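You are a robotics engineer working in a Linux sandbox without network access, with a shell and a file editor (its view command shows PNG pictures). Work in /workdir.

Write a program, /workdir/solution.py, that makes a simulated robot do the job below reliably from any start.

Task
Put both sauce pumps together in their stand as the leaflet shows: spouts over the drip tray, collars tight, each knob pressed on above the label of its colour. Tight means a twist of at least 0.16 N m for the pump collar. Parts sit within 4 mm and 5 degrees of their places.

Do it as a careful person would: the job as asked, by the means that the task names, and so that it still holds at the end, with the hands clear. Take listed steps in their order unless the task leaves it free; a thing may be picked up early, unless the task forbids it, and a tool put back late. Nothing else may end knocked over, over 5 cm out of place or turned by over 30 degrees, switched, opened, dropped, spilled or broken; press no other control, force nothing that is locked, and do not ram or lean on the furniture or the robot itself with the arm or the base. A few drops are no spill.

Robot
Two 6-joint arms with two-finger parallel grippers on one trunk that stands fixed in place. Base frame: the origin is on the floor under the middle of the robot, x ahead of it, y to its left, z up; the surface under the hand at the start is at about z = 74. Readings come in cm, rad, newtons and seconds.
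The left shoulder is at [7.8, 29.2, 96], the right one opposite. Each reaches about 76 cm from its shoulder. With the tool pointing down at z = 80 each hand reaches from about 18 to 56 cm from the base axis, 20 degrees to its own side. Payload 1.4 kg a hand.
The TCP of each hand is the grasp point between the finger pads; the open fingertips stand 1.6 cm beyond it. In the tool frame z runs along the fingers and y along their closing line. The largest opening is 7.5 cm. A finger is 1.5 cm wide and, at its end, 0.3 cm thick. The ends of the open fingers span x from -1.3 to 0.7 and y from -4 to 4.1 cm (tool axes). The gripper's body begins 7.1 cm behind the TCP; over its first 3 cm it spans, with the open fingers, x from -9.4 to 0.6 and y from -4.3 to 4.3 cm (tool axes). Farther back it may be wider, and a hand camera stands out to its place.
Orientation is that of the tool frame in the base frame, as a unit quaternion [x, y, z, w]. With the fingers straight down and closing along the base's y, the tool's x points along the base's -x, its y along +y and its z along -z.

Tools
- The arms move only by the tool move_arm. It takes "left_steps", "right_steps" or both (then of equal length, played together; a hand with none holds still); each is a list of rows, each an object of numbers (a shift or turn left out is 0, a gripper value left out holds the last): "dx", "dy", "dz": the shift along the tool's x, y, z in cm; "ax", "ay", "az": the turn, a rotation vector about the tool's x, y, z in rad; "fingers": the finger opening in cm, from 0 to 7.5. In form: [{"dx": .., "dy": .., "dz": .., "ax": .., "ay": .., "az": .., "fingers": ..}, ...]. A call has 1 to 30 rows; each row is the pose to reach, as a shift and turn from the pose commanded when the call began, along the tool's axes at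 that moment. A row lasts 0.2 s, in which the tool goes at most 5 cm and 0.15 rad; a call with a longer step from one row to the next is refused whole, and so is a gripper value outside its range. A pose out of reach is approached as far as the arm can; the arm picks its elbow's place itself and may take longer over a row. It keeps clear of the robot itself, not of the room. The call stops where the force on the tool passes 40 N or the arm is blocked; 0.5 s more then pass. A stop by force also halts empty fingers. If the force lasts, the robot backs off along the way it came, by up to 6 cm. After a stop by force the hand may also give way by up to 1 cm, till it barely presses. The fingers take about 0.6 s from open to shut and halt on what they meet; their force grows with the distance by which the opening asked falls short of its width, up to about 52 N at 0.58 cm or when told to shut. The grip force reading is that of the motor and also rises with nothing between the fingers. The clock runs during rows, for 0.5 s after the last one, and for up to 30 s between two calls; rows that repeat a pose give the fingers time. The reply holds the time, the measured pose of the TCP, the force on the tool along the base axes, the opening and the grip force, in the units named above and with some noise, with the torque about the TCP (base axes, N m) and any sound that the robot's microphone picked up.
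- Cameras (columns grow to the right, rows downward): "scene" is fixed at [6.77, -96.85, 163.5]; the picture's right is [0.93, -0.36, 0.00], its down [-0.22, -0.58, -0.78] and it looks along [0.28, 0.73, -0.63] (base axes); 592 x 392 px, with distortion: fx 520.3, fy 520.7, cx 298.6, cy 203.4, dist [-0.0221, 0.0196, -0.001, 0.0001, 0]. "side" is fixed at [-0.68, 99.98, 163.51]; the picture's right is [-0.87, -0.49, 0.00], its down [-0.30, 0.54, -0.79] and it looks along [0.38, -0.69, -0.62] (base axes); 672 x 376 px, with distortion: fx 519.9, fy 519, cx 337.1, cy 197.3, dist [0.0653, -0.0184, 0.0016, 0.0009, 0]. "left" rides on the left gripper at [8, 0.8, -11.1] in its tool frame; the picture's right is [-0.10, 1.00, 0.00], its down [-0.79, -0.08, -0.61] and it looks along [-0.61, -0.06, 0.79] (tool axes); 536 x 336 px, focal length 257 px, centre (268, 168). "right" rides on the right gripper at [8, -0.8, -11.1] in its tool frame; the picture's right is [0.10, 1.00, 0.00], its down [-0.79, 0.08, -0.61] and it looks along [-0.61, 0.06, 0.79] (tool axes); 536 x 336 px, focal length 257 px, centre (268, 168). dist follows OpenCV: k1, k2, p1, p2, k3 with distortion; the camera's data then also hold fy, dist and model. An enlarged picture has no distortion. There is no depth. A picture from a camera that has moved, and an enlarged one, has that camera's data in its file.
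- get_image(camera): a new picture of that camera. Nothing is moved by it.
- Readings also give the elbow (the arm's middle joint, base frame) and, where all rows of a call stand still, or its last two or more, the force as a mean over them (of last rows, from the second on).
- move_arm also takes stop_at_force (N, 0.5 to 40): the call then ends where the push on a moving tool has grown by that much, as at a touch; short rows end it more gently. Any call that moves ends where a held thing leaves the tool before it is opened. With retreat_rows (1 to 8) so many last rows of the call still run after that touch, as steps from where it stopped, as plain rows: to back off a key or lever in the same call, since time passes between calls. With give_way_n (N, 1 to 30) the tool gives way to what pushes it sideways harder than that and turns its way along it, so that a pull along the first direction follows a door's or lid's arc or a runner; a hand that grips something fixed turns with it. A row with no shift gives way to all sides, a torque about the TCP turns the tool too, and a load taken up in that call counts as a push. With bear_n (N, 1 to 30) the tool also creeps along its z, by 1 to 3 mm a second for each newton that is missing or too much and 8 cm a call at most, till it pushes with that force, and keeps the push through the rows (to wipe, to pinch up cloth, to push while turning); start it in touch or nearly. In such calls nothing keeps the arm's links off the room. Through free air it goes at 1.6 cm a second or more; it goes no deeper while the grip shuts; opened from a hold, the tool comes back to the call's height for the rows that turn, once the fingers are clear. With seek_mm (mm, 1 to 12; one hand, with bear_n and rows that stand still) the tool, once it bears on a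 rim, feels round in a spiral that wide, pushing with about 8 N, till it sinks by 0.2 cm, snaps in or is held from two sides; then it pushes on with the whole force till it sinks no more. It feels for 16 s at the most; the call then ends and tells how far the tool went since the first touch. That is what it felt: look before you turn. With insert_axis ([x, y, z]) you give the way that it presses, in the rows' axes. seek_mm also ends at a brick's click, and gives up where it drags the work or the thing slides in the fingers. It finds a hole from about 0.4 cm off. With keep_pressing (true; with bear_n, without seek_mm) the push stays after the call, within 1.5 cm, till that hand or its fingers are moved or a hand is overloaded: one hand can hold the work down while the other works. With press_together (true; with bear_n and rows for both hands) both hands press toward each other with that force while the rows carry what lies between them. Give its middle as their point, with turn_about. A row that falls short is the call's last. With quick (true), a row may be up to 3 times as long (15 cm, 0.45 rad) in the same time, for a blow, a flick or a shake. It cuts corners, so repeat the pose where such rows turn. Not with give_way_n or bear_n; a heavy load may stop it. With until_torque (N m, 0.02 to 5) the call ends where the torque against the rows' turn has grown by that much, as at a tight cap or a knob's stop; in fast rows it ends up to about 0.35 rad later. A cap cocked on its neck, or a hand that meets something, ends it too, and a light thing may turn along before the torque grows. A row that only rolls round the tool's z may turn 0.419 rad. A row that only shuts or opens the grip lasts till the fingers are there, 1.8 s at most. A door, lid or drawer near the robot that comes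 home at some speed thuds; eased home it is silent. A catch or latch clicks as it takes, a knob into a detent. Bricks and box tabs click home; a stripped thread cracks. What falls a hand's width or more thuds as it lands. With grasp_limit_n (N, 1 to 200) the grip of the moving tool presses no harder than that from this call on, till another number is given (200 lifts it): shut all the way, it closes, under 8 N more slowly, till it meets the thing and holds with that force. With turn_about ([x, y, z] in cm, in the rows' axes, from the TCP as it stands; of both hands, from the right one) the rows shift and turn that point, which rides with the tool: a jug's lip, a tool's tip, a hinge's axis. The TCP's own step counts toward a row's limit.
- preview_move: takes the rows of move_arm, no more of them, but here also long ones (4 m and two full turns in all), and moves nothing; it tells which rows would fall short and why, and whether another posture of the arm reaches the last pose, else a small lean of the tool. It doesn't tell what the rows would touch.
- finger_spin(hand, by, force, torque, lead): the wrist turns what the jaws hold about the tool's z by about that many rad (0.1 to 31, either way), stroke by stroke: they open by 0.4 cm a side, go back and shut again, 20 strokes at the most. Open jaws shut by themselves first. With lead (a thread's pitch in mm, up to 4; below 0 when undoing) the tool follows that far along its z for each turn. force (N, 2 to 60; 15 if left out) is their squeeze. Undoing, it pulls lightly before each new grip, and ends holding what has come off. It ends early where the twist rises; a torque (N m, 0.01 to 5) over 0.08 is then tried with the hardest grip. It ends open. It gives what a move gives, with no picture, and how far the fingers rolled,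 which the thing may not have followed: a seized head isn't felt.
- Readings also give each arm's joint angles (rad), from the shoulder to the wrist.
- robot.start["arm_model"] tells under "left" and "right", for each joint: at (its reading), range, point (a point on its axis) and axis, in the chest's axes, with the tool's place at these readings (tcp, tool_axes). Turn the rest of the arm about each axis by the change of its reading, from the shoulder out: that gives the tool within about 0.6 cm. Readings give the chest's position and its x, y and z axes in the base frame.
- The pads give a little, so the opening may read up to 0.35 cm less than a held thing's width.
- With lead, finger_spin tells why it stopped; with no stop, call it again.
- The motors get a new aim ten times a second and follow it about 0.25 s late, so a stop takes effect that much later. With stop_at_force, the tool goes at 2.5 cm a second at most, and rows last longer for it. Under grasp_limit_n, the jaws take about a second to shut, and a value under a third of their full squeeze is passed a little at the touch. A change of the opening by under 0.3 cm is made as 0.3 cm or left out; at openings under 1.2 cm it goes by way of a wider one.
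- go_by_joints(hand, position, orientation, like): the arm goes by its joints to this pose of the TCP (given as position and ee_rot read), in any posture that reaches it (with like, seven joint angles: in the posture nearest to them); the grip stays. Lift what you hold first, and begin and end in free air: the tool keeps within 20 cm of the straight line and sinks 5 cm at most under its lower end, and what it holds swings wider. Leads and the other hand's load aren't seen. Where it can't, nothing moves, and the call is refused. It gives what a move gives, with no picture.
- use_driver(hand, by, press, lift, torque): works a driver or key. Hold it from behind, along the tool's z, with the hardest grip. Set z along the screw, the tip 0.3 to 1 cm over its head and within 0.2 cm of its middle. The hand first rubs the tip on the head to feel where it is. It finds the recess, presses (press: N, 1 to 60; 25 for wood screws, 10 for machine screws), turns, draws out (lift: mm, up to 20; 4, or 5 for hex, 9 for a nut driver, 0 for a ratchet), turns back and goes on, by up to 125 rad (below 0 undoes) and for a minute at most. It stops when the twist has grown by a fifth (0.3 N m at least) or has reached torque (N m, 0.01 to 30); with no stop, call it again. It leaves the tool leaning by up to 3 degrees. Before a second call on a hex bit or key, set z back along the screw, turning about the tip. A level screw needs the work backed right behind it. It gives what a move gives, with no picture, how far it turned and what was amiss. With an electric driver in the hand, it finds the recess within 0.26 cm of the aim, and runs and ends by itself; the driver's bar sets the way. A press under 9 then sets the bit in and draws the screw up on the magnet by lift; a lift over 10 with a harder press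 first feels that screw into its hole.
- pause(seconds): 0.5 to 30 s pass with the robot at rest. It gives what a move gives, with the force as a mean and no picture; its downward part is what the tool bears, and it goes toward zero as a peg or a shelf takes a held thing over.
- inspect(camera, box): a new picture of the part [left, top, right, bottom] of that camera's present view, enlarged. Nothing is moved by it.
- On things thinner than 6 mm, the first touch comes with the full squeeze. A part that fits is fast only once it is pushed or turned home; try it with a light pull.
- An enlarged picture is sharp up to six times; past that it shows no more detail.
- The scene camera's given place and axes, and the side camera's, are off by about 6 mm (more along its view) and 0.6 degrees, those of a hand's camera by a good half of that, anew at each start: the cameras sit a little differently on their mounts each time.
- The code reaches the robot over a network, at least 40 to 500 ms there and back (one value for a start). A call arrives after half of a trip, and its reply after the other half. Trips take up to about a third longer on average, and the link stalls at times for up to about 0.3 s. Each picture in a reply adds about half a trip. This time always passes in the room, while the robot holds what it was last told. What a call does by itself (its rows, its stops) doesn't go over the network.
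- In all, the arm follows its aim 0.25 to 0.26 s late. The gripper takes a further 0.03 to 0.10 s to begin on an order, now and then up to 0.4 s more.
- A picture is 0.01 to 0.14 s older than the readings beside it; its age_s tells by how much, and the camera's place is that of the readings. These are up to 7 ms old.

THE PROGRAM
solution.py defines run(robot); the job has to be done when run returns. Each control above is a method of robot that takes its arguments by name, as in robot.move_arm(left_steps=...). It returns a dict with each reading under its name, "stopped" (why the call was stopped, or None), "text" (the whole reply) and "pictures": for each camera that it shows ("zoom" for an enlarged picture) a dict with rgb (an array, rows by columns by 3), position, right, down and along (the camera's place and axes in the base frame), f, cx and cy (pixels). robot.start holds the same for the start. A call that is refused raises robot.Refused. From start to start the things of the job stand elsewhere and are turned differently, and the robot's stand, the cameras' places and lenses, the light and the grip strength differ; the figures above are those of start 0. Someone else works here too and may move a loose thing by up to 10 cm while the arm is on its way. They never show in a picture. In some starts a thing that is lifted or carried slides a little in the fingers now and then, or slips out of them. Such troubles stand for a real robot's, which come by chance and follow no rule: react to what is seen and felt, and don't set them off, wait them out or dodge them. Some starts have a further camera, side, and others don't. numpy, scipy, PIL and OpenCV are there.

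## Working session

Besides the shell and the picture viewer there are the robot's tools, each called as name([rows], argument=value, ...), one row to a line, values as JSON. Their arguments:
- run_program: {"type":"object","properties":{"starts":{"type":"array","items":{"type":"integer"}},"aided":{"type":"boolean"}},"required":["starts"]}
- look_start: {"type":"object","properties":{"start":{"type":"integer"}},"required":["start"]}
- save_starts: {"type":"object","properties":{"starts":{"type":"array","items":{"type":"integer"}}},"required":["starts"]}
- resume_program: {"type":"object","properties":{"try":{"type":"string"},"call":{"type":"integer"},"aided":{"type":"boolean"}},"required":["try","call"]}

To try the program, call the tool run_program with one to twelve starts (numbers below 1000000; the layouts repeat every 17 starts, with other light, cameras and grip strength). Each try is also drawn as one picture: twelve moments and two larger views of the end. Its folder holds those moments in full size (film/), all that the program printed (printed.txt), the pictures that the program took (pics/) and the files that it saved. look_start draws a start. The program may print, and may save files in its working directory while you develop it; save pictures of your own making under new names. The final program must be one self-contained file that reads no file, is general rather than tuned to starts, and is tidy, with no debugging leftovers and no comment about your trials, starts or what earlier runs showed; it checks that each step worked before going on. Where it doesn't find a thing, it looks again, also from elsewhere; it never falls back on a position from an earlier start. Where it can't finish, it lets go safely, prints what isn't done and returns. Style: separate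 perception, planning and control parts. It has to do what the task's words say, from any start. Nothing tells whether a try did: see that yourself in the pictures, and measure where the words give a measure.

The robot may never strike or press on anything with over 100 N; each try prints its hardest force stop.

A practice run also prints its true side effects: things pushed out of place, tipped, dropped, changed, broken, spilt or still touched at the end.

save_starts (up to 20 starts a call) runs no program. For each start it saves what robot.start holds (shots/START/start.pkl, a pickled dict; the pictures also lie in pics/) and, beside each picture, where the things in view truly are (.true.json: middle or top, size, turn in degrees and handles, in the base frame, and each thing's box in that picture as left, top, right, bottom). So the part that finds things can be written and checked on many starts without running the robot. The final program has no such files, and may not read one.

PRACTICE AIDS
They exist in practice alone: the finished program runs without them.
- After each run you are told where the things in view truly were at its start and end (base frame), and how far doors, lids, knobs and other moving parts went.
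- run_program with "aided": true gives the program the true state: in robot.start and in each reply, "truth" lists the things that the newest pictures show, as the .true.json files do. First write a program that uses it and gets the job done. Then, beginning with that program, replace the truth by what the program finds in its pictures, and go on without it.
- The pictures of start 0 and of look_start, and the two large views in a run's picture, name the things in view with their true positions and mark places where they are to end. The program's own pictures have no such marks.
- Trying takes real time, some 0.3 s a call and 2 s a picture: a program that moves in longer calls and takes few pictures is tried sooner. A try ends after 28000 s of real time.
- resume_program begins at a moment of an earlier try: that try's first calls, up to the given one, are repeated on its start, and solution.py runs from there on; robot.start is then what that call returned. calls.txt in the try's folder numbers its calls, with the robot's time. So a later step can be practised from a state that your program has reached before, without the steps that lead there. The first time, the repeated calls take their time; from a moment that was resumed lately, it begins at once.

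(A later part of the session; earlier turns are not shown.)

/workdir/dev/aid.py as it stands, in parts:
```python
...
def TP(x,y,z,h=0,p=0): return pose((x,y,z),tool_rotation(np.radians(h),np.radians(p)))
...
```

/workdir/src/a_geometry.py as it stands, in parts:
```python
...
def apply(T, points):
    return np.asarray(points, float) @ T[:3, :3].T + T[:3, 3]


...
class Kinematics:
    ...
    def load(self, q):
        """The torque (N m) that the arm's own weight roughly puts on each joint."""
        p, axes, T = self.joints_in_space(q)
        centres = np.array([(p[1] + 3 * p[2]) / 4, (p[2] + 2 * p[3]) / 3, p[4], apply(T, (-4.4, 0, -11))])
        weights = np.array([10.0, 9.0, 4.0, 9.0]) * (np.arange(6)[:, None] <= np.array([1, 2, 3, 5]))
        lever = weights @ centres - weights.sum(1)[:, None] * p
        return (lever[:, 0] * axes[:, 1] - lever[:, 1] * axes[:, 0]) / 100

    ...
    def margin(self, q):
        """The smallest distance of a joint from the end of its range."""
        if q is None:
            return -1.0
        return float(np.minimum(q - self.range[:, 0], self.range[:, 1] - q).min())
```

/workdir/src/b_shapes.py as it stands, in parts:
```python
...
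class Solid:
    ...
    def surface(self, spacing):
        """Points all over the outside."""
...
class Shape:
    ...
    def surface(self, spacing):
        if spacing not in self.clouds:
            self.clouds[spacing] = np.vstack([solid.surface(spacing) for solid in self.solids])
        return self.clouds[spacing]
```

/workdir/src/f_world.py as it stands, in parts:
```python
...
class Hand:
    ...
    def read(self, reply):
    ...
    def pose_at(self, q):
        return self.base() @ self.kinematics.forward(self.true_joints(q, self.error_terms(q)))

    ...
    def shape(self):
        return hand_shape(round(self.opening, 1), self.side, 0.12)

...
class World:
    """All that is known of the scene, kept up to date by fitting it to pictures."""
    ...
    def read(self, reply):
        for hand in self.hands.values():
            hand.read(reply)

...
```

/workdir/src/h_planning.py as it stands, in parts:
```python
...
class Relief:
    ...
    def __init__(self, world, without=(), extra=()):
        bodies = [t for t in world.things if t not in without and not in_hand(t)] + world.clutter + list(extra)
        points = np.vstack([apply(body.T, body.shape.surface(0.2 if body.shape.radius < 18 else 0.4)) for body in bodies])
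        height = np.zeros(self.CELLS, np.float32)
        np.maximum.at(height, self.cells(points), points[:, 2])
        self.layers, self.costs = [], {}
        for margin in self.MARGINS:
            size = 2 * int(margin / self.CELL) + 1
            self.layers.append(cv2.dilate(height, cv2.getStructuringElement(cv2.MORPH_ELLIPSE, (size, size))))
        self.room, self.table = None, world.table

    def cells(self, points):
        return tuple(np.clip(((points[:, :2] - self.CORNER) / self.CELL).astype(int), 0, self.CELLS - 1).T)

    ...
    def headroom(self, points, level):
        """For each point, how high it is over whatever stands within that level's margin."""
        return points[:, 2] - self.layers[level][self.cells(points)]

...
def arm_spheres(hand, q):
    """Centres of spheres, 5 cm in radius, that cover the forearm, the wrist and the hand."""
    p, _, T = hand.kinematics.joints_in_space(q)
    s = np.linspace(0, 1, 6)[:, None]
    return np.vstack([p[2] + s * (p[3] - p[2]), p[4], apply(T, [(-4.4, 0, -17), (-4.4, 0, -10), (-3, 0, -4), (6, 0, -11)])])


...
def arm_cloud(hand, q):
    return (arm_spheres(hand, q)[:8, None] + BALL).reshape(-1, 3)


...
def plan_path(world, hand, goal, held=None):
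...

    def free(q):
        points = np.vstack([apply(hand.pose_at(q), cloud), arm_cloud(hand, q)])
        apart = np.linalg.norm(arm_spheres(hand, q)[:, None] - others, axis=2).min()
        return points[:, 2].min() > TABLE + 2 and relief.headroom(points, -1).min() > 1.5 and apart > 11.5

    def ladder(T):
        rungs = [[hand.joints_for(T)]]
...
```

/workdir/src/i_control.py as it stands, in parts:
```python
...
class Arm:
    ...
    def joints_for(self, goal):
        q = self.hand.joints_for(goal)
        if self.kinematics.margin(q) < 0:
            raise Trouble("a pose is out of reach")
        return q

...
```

View /tmp/m.png

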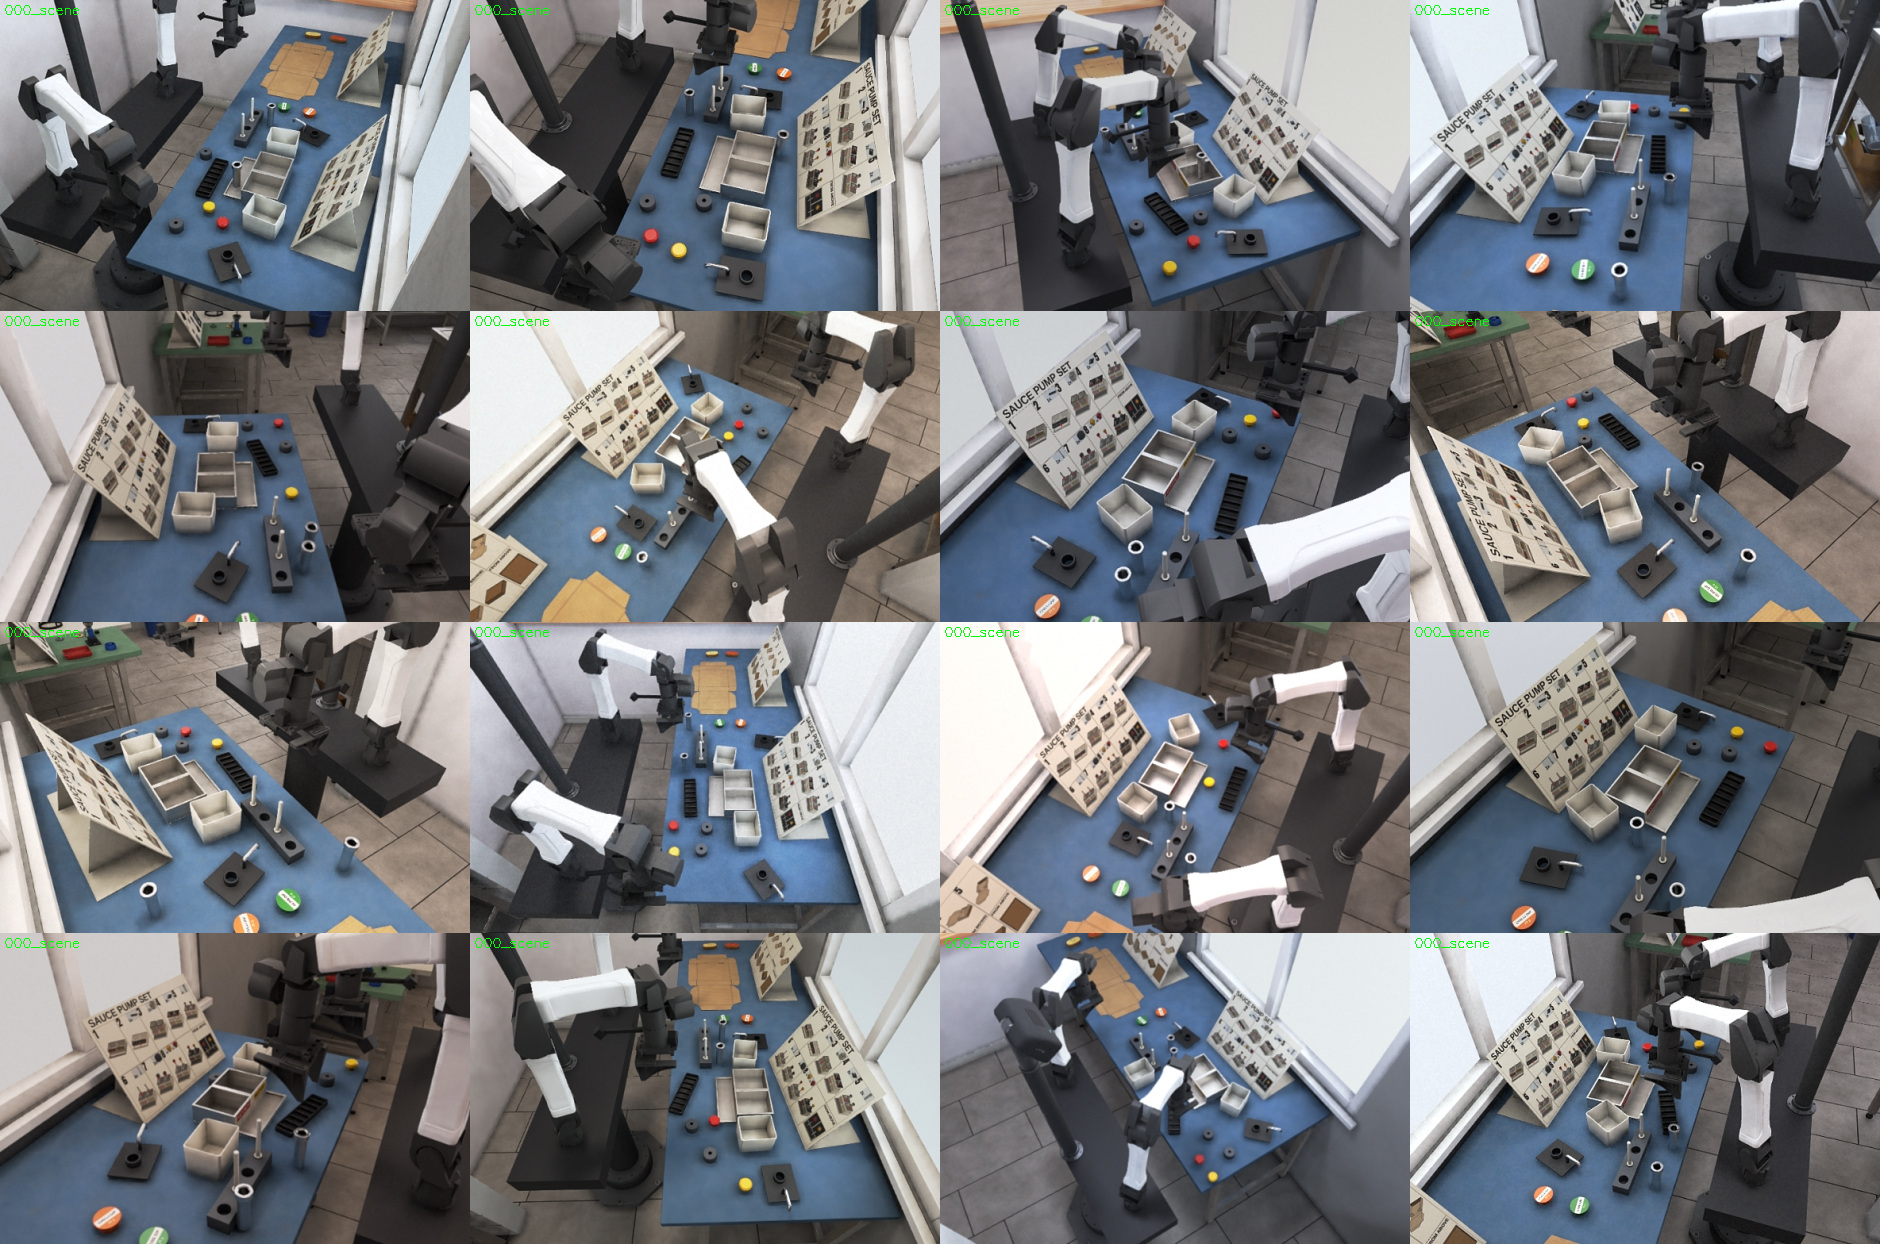

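```bash
cd /workdir
python3 - <<'E'
p='src/h_planning.py'; s=open(p).read()
s=s.replace("""        points = np.vstack([apply(body.T, body.shape.surface(0.2 if body.shape.radius < 18 else 0.4)) for body in bodies])
        height = np.zeros(self.CELLS, np.float32)
        np.maximum.at(height, self.cells(points), points[:, 2])
""","""        height = np.zeros(self.CELLS, np.float32)
        for body in bodies:
            points = apply(body.T, body.shape.surface(0.2 if body.shape.radius < 18 else 0.4))
            np.maximum.at(height, self.cells(points), points[:, 2])
""")
s=s.replace("""
    def free(q):
        points = np.vstack([apply(hand.pose_at(q), cloud), arm_cloud(hand, q)])
        apart = np.linalg.norm(arm_spheres(hand, q)[:, None] - others, axis=2).min()
        return points[:, 2].min() > TABLE + 2 and relief.headroom(points, -1).min() > 1.5 and apart > 11.5
""","""    apart = lambda q: np.linalg.norm(arm_spheres(hand, q)[:, None] - others, axis=2).min()
    least = min(11.5, apart(hand.q) - 1)

    def free(q):
        points = np.vstack([apply(hand.pose_at(q), cloud), arm_cloud(hand, q)])
        return points[:, 2].min() > TABLE + 2 and relief.headroom(points, -1).min() > 1.5 and apart(q) > least
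""")
open(p,'w').write(s)
E
cat > /tmp/a.py <<'E'
import sys; sys.path.insert(0,'/workdir/dev')
from aid import *
class R: start=pickle.load(open('/workdir/shots/0/start.pkl','rb'))
w=World(R); h=w.hands['left']
for a in [(30,34,101,0,10),(30,30,101,-25,10),(44,20,100,-25,14),(54,36,98,5,25),(36,12,100,-55,10),(42,40,100,-70,12),(40,14,100,50,12),(52,22,97,-50,35),(32,40,98,-45,30)]:
    q=h.joints_for(TP(*a)); print(a,q,h.kinematics.margin(q))
import json,glob
for i in range(17):
    for f in glob.glob(f'/workdir/shots/{i}/pics/*.true.json'):
        t=[x for x in json.load(open(f)) if 'sauce pump leaflet' in x['name']] if isinstance(json.load(open(f)),list) else [x for x in json.load(open(f)).get('things',[]) if 'leaflet' in x['name']]
        if t: print(i,t[0]); break
E
timeout 100 python3 /tmp/a.py
```

```text
(30, 34, 101, 0, 10) [-0.16 -0.1   1.78  1.28  1.54 -0.15] 0.2515984001849281
(30, 30, 101, -25, 10) [ 0.02 -0.11  1.79  1.3   1.5  -0.41] 0.23727883617712542
(44, 20, 100, -25, 14) [ 0.26  0.43  1.21  1.26  1.53 -0.17] 0.271245056428868
(54, 36, 98, 5, 25) [-0.13  0.62  1.02  1.06  1.55 -0.04] 0.4747661710131579
(36, 12, 100, -55, 10) [ 0.56  0.31  1.36  1.3   1.5  -0.4 ] 0.23279478587061297
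(42, 40, 100, -70, 12) [-0.25  0.41  1.23  1.48  1.36 -1.47] 0.05292185108605785
(40, 14, 100, 50, 12) [0.42 0.41 1.23 1.45 1.77 1.28] 0.08939027613560913
(52, 22, 97, -50, 35) [ 0.08  0.47  1.34  0.88  1.15 -0.69] 0.6541063896371442
(32, 40, 98, -45, 30) [-0.52 -0.07  1.9   1.17  1.07 -1.27] 0.36849617886156394
```

```bash
cd /workdir; wc -l src/*.py dev/*.py; ls runs | tail -8
```

```text
   168 src/a_geometry.py
   202 src/b_shapes.py
   108 src/c_parts.py
   145 src/d_vision.py
   231 src/e_belief.py
   200 src/f_world.py
   285 src/h_planning.py
   117 src/i_control.py
    99 src/j_skills.py
   104 dev/aid.py
    31 dev/armerr.py
     7 dev/b3.py
    57 dev/bundle.py
    55 dev/bundle2.py
    53 dev/ex.py
    21 dev/fing.py
    33 dev/fing2.py
    51 dev/fit1.py
    13 dev/hyper.py
    45 dev/hyper2.py
    14 dev/idv.py
    53 dev/models.py
    36 dev/models2.py
    13 dev/mont.py
    28 dev/ortho.py
    29 dev/screw1.py
    15 dev/t1.py
    40 dev/t2.py
    31 dev/t3.py
    16 dev/t4.py
    21 dev/t_kin.py
    11 dev/viz.py
  2332 total
017_start0
018_start0
019_start0
020_start0
021_start0
022_start0
023_start0
024_start0
```

```bash
cd /workdir; cat src/a_geometry.py src/b_shapes.py src/c_parts.py
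```

```text
import functools
import math

import cv2
import numpy as np
from scipy.optimize import least_squares
from scipy.spatial.transform import Rotation


# ---------------------------------------------------------------- geometry (cm, rad)

UP = np.array([0.0, 0.0, 1.0])


def unit(v):
    v = np.asarray(v, float)
    return v / np.maximum(np.linalg.norm(v, axis=-1, keepdims=True), 1e-12)


def wrap(angle, period=2 * math.pi):
    return (angle + period / 2) % period - period / 2


def rot(vector):
    return cv2.Rodrigues(np.asarray(vector, float))[0]


def rotvec(matrix):
    return Rotation.from_matrix(matrix[:3, :3]).as_rotvec()


def pose(position=(0, 0, 0), rotation=None):
    T = np.eye(4)
    T[:3, 3] = position
    if rotation is not None:
        T[:3, :3] = rotation
    return T


def flat_pose(x, y, z, yaw=0.0):
    return pose((x, y, z), rot((0, 0, yaw)))


def inverse(T):
    return pose(-T[:3, :3].T @ T[:3, 3], T[:3, :3].T)


def apply(T, points):
    return np.asarray(points, float) @ T[:3, :3].T + T[:3, 3]


def shifted(T, shift):
    return pose(T[:3, 3] + shift, T[:3, :3])


def yaw_of(T):
    return math.atan2(T[1, 0] - T[0, 1], T[0, 0] + T[1, 1])


def tilt_of(T):
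    return math.acos(min(1.0, max(-1.0, T[2, 2])))


def blend(A, B, s):
    turn = rotvec(B[:3, :3] @ A[:3, :3].T)
    return pose(A[:3, 3] + s * (B[:3, 3] - A[:3, 3]), rot(s * turn) @ A[:3, :3])


def gap(A, B):
    """Distance and angle between two poses."""
    return (float(np.linalg.norm(A[:3, 3] - B[:3, 3])),
            float(np.linalg.norm(rotvec(A[:3, :3].T @ B[:3, :3]))))


def tool_rotation(heading, pitch):
    """Jaws level, fingers leaning from straight down by pitch towards heading."""
    c, s = math.cos(pitch), math.sin(pitch)
    return rot((0, 0, heading)) @ np.array([[-c, 0, s], [0, 1, 0], [-s, 0, -c]])


class Kinematics:
    """Forward and inverse kinematics of one arm, from the robot's own arm model."""

    MOVING = [0, 1, 3, 4, 5, 6]

    def __init__(self, model, chest_position, chest_axes):
        chest = pose(chest_position, np.array(chest_axes, float).T)
        pick = lambda key: np.array(model[key], float)[self.MOVING]
        self.at, self.range = pick("at"), pick("range")
        self.points = apply(chest, pick("point"))
        self.axes = unit(pick("axis") @ chest[:3, :3].T)
        u, _, vt = np.linalg.svd(np.array(model["tool_axes"], float).T)
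        self.tool = chest @ pose(model["tcp"], u @ vt)
        self.base = self.points[0]
        p, a = self.points, self.axes
        along = np.linalg.lstsq(np.stack([a[4], -a[5]], 1), p[5] - p[4], rcond=None)[0]
        self.wrist = p[4] + along[0] * a[4]
        self.wrist_in_tool = apply(inverse(self.tool), self.wrist)
        radial = np.cross(a[1], UP)
        self.heading = math.atan2(radial[1], radial[0])
        plane = lambda v: complex(v @ radial, v[2])
        self.shoulder = plane(p[1] - p[0])
        self.upper, self.fore = plane(p[2] - p[1]), plane(p[3] - p[2])
        self.stub, self.swing = plane(self.wrist - p[3]), plane(a[4])
        self.stretched = self.at[2] - np.angle(self.upper / self.fore)

    def frames(self, q):
        """How each link has moved from the model's posture."""
        T, out = np.eye(4), []
        for point, axis, angle in zip(self.points, self.axes, np.asarray(q) - self.at):
            R = rot(axis * angle)
            T = T @ pose(point - R @ point, R)
            out.append(T)
        return out

    def forward(self, q):
        return self.frames(q)[-1] @ self.tool

    def joints_in_space(self, q):
        frames = self.frames(q)
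        points = np.array([apply(F, p) for F, p in zip(frames, self.points)])
        axes = np.array([F[:3, :3] @ a for F, a in zip(frames, self.axes)])
        return points, axes, frames[-1] @ self.tool

    def jacobian(self, q):
        points, axes, T = self.joints_in_space(q)
        return np.vstack([np.cross(axes, T[:3, 3] - points).T, axes.T])

    def load(self, q):
        """The torque (N m) that the arm's own weight roughly puts on each joint."""
        p, axes, T = self.joints_in_space(q)
        centres = np.array([(p[1] + 3 * p[2]) / 4, (p[2] + 2 * p[3]) / 3, p[4], apply(T, (-4.4, 0, -11))])
        weights = np.array([10.0, 9.0, 4.0, 9.0]) * (np.arange(6)[:, None] <= np.array([1, 2, 3, 5]))
        lever = weights @ centres - weights.sum(1)[:, None] * p
        return (lever[:, 0] * axes[:, 1] - lever[:, 1] * axes[:, 0]) / 100

    def inverse(self, T):
        """Joint angles (elbow up) for a tool pose, or None beyond the arm's length; ranges are not checked."""
        a = self.axes
        wrist = apply(T, self.wrist_in_tool) - self.base
        heading = math.atan2(wrist[1], wrist[0])
        R = rot((0, 0, self.heading - heading)) @ T[:3, :3] @ self.tool[:3, :3].T
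        radial = np.cross(a[1], UP)
        roll_axis = R @ a[5]
        side = np.sign(np.cross(a[1], a[5]) @ a[4])
        swing = unit(np.cross(a[1], roll_axis)) * side
        lean = np.angle(complex(swing @ radial, swing[2]) / self.swing)
        goal = complex(math.hypot(wrist[0], wrist[1]), wrist[2]) - self.shoulder - self.stub * np.exp(1j * lean)
        l1, l2, d = abs(self.upper), abs(self.fore), abs(goal)
        if not abs(l1 - l2) < d < l1 + l2:
            return None
        upper = np.angle(goal) + math.acos((l1 * l1 + d * d - l2 * l2) / (2 * l1 * d))
        fore = np.angle(goal - l1 * np.exp(1j * upper))
        turns = -np.array([upper - np.angle(self.upper), fore - np.angle(self.fore), lean])
        R = rot(-a[1] * turns[2]) @ R
        about = lambda axis, u, v: math.atan2(np.cross(u, v) @ axis, u @ v - (u @ axis) * (v @ axis))
        q5 = about(a[4], a[5], R @ a[5])
        q6 = about(a[5], a[4], rot(-a[4] * q5) @ R @ a[4])
        change = [(heading - self.heading) * np.sign(a[0, 2]), turns[0], turns[1] - turns[0],
                  turns[2] - turns[1], q5, q6]
        middle = self.range.mean(1)
        return middle + wrap(self.at + change - middle)

    def margin(self, q):
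        """The smallest distance of a joint from the end of its range."""
        if q is None:
            return -1.0
        return float(np.minimum(q - self.range[:, 0], self.range[:, 1] - q).min())
from a_geometry import *  # build:drop

# ---------------------------------------------------------------- shapes of the things

FACETS = np.array([(math.cos(a), math.sin(a)) for a in np.arange(16) * math.pi / 8])


def disc(radius, x=0.0, y=0.0):
    """A cross-section is (x, y, half length, half width, corner radius)."""
    return np.array([x, y, radius, radius, radius])


def rect(x0, x1, y0, y1, corner=0.0):
    return np.array([(x0 + x1) / 2, (y0 + y1) / 2, (x1 - x0) / 2, (y1 - y0) / 2, corner])


def centred(length, width, corner=0.0):
    return np.array([0.0, 0.0, length / 2, width / 2, corner])


def section_distance(section, xy):
    q = np.abs(xy - section[..., :2]) - section[..., 2:4] + section[..., 4:5]
    outside = np.maximum(q, 0)
    return np.hypot(outside[..., 0], outside[..., 1]) + np.minimum(q.max(-1), 0) - section[..., 4]


def section_lines(section, z):
    """The outline of a cross-section as runs of (points, tangents)."""
    x, y, a, b, r = section
    runs = []
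    for k, (sx, sy) in enumerate(((1, 1), (-1, 1), (-1, -1), (1, -1))):
        corner = np.array([x + sx * (a - r), y + sy * (b - r), z])
        if r > 0.2:
            n = 10 if a - r < 0.01 else 3
            angle = (k + (np.arange(n) + 0.5) / n) * math.pi / 2
            out = np.stack([np.cos(angle), np.sin(angle), 0 * angle], 1)
            runs.append((corner + r * out, np.cross(UP, out)))
        out = np.array([-math.sin(k * math.pi / 2), math.cos(k * math.pi / 2), 0])
        along = np.cross(UP, out)
        length = 2 * ((b if k % 2 else a) - r)
        if length > 0.8:
            runs.append(straight_line(corner + r * out, corner + r * out + length * along))
    return runs


def section_ring(section, spacing):
    """Points round a cross-section."""
    x, y, a, b, r = section
    angle = np.linspace(0, math.pi / 2, 2 + int(1.6 * r / spacing))
    along, across = np.arange(0, a - r, spacing), np.arange(0, b - r, spacing)
    quarter = np.vstack([np.column_stack([a - r + r * np.cos(angle), b - r + r * np.sin(angle)])[:None if r else 1],
                         np.column_stack([along, b + 0 * along]), np.column_stack([a + 0 * across, across])])
    return np.vstack([quarter * signs for signs in ((1, 1), (-1, 1), (-1, -1), (1, -1))]) + [x, y]


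def straight_line(start, end):
    n = int(min(24, 4 + np.linalg.norm(end - start) / 0.47))
    s = (np.arange(n)[:, None] + 0.5) / n
    return start + s * (end - start), np.tile(unit(end - start), (n, 1))


class Solid:
    """The body between two cross-sections, with an optional straight hole.

    lines names the edges that show: b and t the lower and upper outline, B and T those of the hole,
    s the sides.
    """

    def __init__(self, low, z0, z1, high=None, hole=None, lines="bts", frame=None):
        self.low, self.high = low, low if high is None else high
        self.z0, self.z1, self.hole, self.lines = z0, z1, hole, lines
        self.frame = np.eye(4) if frame is None else frame
        self.into = inverse(self.frame)
        support = lambda s: FACETS @ s[:2] + np.abs(FACETS) @ (s[2:4] - s[4]) + s[4]
        slope = (support(self.high) - support(self.low)) / (z1 - z0)
        self.normals = np.vstack([np.column_stack([FACETS, -slope]), [UP, -UP]])
        skin = 0.03 + 0.025 * self.low[4]
        self.offsets = np.concatenate([support(self.low) - slope * z0 - skin, [z1 - 0.02, -z0 - 0.02]])
        middle = (self.low[:2] + self.high[:2]) / 2
        self.middle = apply(self.frame, [*middle, (z0 + z1) / 2])
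        reach = max(np.linalg.norm(np.abs(s[:2] - middle) + s[2:4]) for s in (self.low, self.high))
        self.radius = math.hypot(reach, (z1 - z0) / 2)

    def placed(self, runs):
        return [(apply(self.frame, p), t @ self.frame[:3, :3].T) for p, t in runs]

    def corners(self, section, z):
        return [np.array([section[0] + sx * (section[2] - section[4]), section[1] + sy * (section[3] - section[4]), z])
                for sx, sy in ((1, 1), (-1, 1), (-1, -1), (1, -1))]

    def creases(self):
        runs = []
        for flag, section, z in (("b", self.low, self.z0), ("t", self.high, self.z1),
                                 ("B", self.hole, self.z0), ("T", self.hole, self.z1)):
            if flag in self.lines:
                runs += section_lines(section, z)
        if "s" in self.lines and self.low[4] == 0:
            runs += map(straight_line, self.corners(self.low, self.z0), self.corners(self.high, self.z1))
        return self.placed(runs)

    def limbs(self, eye):
        """Where the round sides turn away from the eye."""
        if "s" not in self.lines or self.low[4] == 0:
            return []
        eye = apply(self.into, eye)
        r0, r1 = self.low[4], self.high[4]
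        at_eye = r0 + (r1 - r0) * (eye[2] - self.z0) / (self.z1 - self.z0)
        is_round = self.low[2] - r0 < 0.01
        runs = []
        for low, high in list(zip(self.corners(self.low, self.z0), self.corners(self.high, self.z1)))[:1 if is_round else 4]:
            toward = eye[:2] - low[:2]
            if abs(at_eye) >= 0.9 * np.linalg.norm(toward):
                continue
            for side in (-1, 1):
                angle = math.atan2(toward[1], toward[0]) + side * math.acos(at_eye / np.linalg.norm(toward))
                out = np.array([math.cos(angle), math.sin(angle), 0])
                if is_round or np.all(out[:2] * (low[:2] - self.low[:2]) >= 0):
                    runs.append(straight_line(low + r0 * out, high + r1 * out))
        return self.placed(runs)

    def blocks(self, eye, points):
        """Which of the points this solid hides from the eye."""
        eye, rays = apply(self.into, eye), (points - eye) @ self.frame[:3, :3]
        room, speed = self.offsets - self.normals @ eye, rays @ self.normals.T
        t = room / np.where(np.abs(speed) < 1e-9, 1e-9, speed)
        enter = np.where(speed <= -1e-9, t, 0).max(1)
        leave = np.where(speed > -1e-9, t, 1).min(1)
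        hit = np.maximum(enter, 0) < np.minimum(leave, 1)
        if self.hole is not None:
            inside = lambda s: section_distance(self.hole, eye[:2] + s[:, None] * rays[:, :2]) < 0.04
            hit &= ~(inside(np.maximum(enter, 0)) & inside(np.minimum(leave, 1)))
        return hit

    def distance(self, points):
        p = apply(self.into, points)
        s = np.clip((p[:, 2:] - self.z0) / (self.z1 - self.z0), 0, 1)
        flat = section_distance(self.low + s * (self.high - self.low), p[:, :2])
        if self.hole is not None:
            flat = np.maximum(flat, -section_distance(self.hole, p[:, :2]))
        tall = np.maximum(self.z0 - p[:, 2], p[:, 2] - self.z1)
        return np.hypot(np.maximum(flat, 0), np.maximum(tall, 0)) + np.minimum(np.maximum(flat, tall), 0)

    def surface(self, spacing):
        """Points all over the outside."""
        layers = []
        for s in np.linspace(0, 1, 2 + int((self.z1 - self.z0) / spacing)):
            layers.append((section_ring(self.low + s * (self.high - self.low), spacing), self.z0 + s * (self.z1 - self.z0)))
        for section, z in ((self.low, self.z0), (self.high, self.z1)):
            axes = (np.arange(c - half + spacing / 2, c + half, spacing) for c, half in zip(section[:2], section[2:4]))
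            face = np.stack(np.meshgrid(*axes), -1).reshape(-1, 2)
            face = face[section_distance(section, face) < 0]
            if self.hole is not None:
                face = np.vstack([face[section_distance(self.hole, face) > 0], section_ring(self.hole, spacing)])
            layers.append((face, z))
        return apply(self.frame, np.vstack([np.column_stack([xy, np.full(len(xy), z)]) for xy, z in layers]))


def rod(start, end, radius, lines="s"):
    start, end = np.array(start, float), np.array(end, float)
    axis = unit(end - start)
    turn = unit(np.cross(UP, axis) + [1e-9, 0, 0]) * math.acos(np.clip(axis[2], -1, 1))
    return Solid(disc(radius), 0, np.linalg.norm(end - start), lines=lines, frame=pose(start, rot(turn)))


class Shape:
    """Solids in a thing's own frame: the origin in the middle of its foot, z up."""

    def __init__(self, solids, marks=(), period=2 * math.pi):
        self.solids, self.period, self.clouds = solids, period, {}
        self.creases = [run for solid in solids for run in solid.creases()] + list(marks)
        middles = np.array([s.middle for s in solids])
        self.middles, self.radii = middles, np.array([s.radius for s in solids])
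        self.middle = (middles.max(0) + middles.min(0)) / 2
        self.radius = float((np.linalg.norm(middles - self.middle, axis=1) + self.radii).max())

    def outline(self, eye):
        """Points, tangents, run numbers and spacing of the edges, hidden ones included."""
        runs = self.creases + [run for solid in self.solids for run in solid.limbs(eye)]
        number = np.repeat(np.arange(len(runs)), [len(p) for p, _ in runs])
        points = np.vstack([p for p, _ in runs])
        first = np.searchsorted(number, np.arange(len(runs)))
        spacing = np.linalg.norm(points[first + 1] - points[first], axis=1)
        return points, np.vstack([t for _, t in runs]), number, spacing[number]

    def hides(self, eye, points):
        hidden = np.zeros(len(points), bool)
        rays = unit(points - eye)
        toward = self.middles - eye
        near = (toward ** 2).sum(1) - (rays @ toward.T) ** 2 < self.radii ** 2
        for solid, candidates in zip(self.solids, near.T):
            index = np.flatnonzero(candidates & ~hidden)
            if len(index):
                hidden[index] = solid.blocks(eye, points[index])
        return hidden

    def distance(self, points):
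        return np.min([solid.distance(points) for solid in self.solids], axis=0)

    def surface(self, spacing):
        if spacing not in self.clouds:
            self.clouds[spacing] = np.vstack([solid.surface(spacing) for solid in self.solids])
        return self.clouds[spacing]
from b_shapes import *  # build:drop

# ---------------------------------------------------------------- the pump set and the hand, as models

TABLE = 74.0
BAY_Y, LEDGE_X, STAND_FLOOR, STAND_FRONT = 5.3, -9.02, 0.42, -6.15
NECK_X, NECK_TOP = 1.2, 2.71
LABEL_Z = (3.0, 5.18)
RACK_HOLES = (-8.25, -2.75, 2.75, 8.25)


def polyline(*points):
    points = np.array(points, float)
    return [straight_line(a, b) for a, b in zip(points, points[1:])]


def stand_shape():
    x, y, top, rim, low, high = -STAND_FRONT, 10.43, 5.58, 1.16, *LABEL_Z
    marks = section_lines(centred(2 * x, 2 * y), top)
    marks += polyline((-x, y, rim), (-12.32, y, rim), (-12.32, -y, rim), (-x, -y, rim))
    marks += polyline((-x, 9.75, rim), (-11.88, 9.75, rim), (-11.88, -9.75, rim), (-x, -9.75, rim))
    marks += polyline((-x, -9.75, STAND_FLOOR), (-x, 9.75, STAND_FLOOR))
    solids = [Solid(rect(-12.32, x, -y, y), 0, STAND_FLOOR, lines=""),
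              Solid(rect(-12.32, -x, -y, y), STAND_FLOOR, rim, hole=rect(-11.88, -x, -9.75, 9.75), lines="")]
    for side in (1, -1):
        near, far = side * (BAY_Y - 4), side * (BAY_Y + 4)
        marks += polyline(*[(-x - 0.02, *p) for p in ((near, low), (far, low), (far, high), (near, high), (near, low))])
        marks += polyline((-x, side * y, rim), (-x, side * y, top)) + polyline((x, side * y, rim), (x, side * y, top))
        bay = rect(-5.67, 5.67, side * BAY_Y - 4.67, side * BAY_Y + 4.67)
        solids.append(Solid(rect(-x, x, *sorted((0, side * y))), STAND_FLOOR, top, hole=bay, lines="T"))
    return Shape(solids, marks)


def lid_shape():
    spout = [(-3.41, 0, 1.08), (-3.41, 0, 4.3), (-4.3, 0, 5.15), (-8.1, 0, 4.75), (-8.9, 0, 4.2), (-8.95, 0, 3.3)]
    return Shape([Solid(centred(11.38, 9.38), 0.73, 1.08, hole=disc(1.35, NECK_X), lines="bt"),
                  Solid(centred(10.2, 8.2, 0.5), 0, 0.73, hole=centred(9.6, 7.6, 0.2), lines=""),
                  Solid(disc(1.75, NECK_X), 1.08, NECK_TOP, hole=disc(1.35, NECK_X), lines="btsT")]
                 + [rod(a, b, 0.48, "s" if k in (0, 2) else "") for k, (a, b) in enumerate(zip(spout, spout[1:]))])


def tray_shape():
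    ribs = [Solid(rect(-2.38, 2.38, 2.5 * k - 0.19, 2.5 * k + 0.19), 0.2, 1.48, lines="t") for k in range(-3, 4)]
    return Shape([Solid(centred(5.24, 18.92, 0.6), 0.2, 1.78, hole=centred(4.76, 18.44, 0.35), lines="btsT"),
                  Solid(centred(4.9, 18.6, 0.6), 0, 0.2, lines="")] + ribs, period=math.pi)


def rack_shape():
    cells = [Solid(rect(-2.39, 2.39, y - 2.75, y + 2.75), 0, 3.39, hole=disc(1.41 if k % 2 else 1.07, 0, y), lines="T")
             for k, y in enumerate(RACK_HOLES)]
    return Shape(cells, Solid(centred(4.78, 22), 0, 3.39).creases())


SHAPES = {
    "stand": stand_shape(),
    "rack": rack_shape(),
    "tray": tray_shape(),
    "lid": lid_shape(),
    "jar": Shape([Solid(centred(10.48, 8.52, 0.55), 0.2, 7.98, centred(11, 9, 0.76), centred(10.44, 8.44, 0.55), "btsT"),
                  Solid(centred(10.2, 8.2, 0.55), 0, 0.3, lines="")], period=math.pi),
    "barrel": Shape([Solid(disc(1.0), 0, 0.4, disc(1.3), lines=""),
                     Solid(disc(1.3), 0.4, 8.7, hole=disc(0.97), lines="bs"),
                     Solid(disc(1.69), 8.7, 9.94, hole=disc(0.97), lines="bsT"),
                     Solid(disc(1.69), 9.94, 10.13, disc(1.61), disc(1.19), "tT")], period=0),
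    "plunger": Shape([Solid(disc(0.94), 0, 3.41),
                      Solid(disc(0.51), 3.41, 13.28, lines="ts"),
                      Solid(disc(0.51), 13.28, 13.4, disc(0.38), lines="")], period=0),
    "collar": Shape([Solid(disc(2.3), 0.05, 2.33, hole=disc(1.85), lines="bs"),
                     Solid(disc(2.3), 2.33, 2.77, disc(2.1), disc(0.58), "btT")], period=0),
    "knob": Shape([Solid(disc(1.11), 0, 1.6, lines="bs"),
                   Solid(disc(1.9), 1.6, 2.61),
                   Solid(disc(1.9), 2.61, 3.01, disc(1.5), lines="ts")], period=0),
}


def finger_solids(opening, grown=0.0):
    solids = []
    for side in (1, -1):
        across = lambda inner, outer: sorted((side * (opening / 2 + inner - grown), side * (opening / 2 + outer + grown)))
        tip, knee, root = rect(-0.9, 0.45, *across(0, 0.21)), rect(-3.07, 0.6, *across(0, 0.63)), rect(-6, 0.6, *across(0.25, 2.3))
        for section in (tip, knee, root):
            section[2] += grown
        solids += [Solid(knee, -1.43, 1.6 + grown, tip, lines=""), Solid(root, -5.3, -1.43, knee, lines=""),
                   Solid(rect(-9.4, 0.6 + grown, *across(0.25, 2.4)), -7.2, -5.3, root, lines="")]
    return solids


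def finger_edges(opening):
    """The fingers' silhouette as their own camera sees it when they are wide open."""
    marks = []
    for side in (1, -1):
        at = lambda x, y, z: (x, side * (opening / 2 + y), z)
        marks += polyline(at(0.45, 0.21, 1.5), at(0.6, 0.626, -1.435), at(0.6, 2.063, -4.77))
        marks += polyline(at(0.4, 0, 1.6), at(-0.906, 0, 1.6), at(-3.07, 0, -1.435), at(-5.9, 0.236, -4.77))
    return Shape([PALM], marks)


PALM = Solid(rect(-9.4, 0.7, -4.8, 4.8), -10.5, -7.0, lines="")
MOTOR = Solid(disc(3.8, -4.4), -19.5, -10.5, lines="")
LENS = np.array([8.0, 0.0, -11.1])


def hand_shape(opening, side, grown=0.0):
    """Fingers, body and camera in the tool frame; side is 1 for the left hand and -1 for the right."""
    lens = LENS + [0, 0.8 * side, 0]
    camera = [rod(lens + [1.4, 0, -1.8], lens + [-0.2, 0, 0.3], 1.5, ""), rod((-1, 0, -12.3), lens + [0, 0, -1], 0.6, "")]
    return Shape(finger_solids(opening, grown) + [PALM, MOTOR] + ([] if grown else camera))
```

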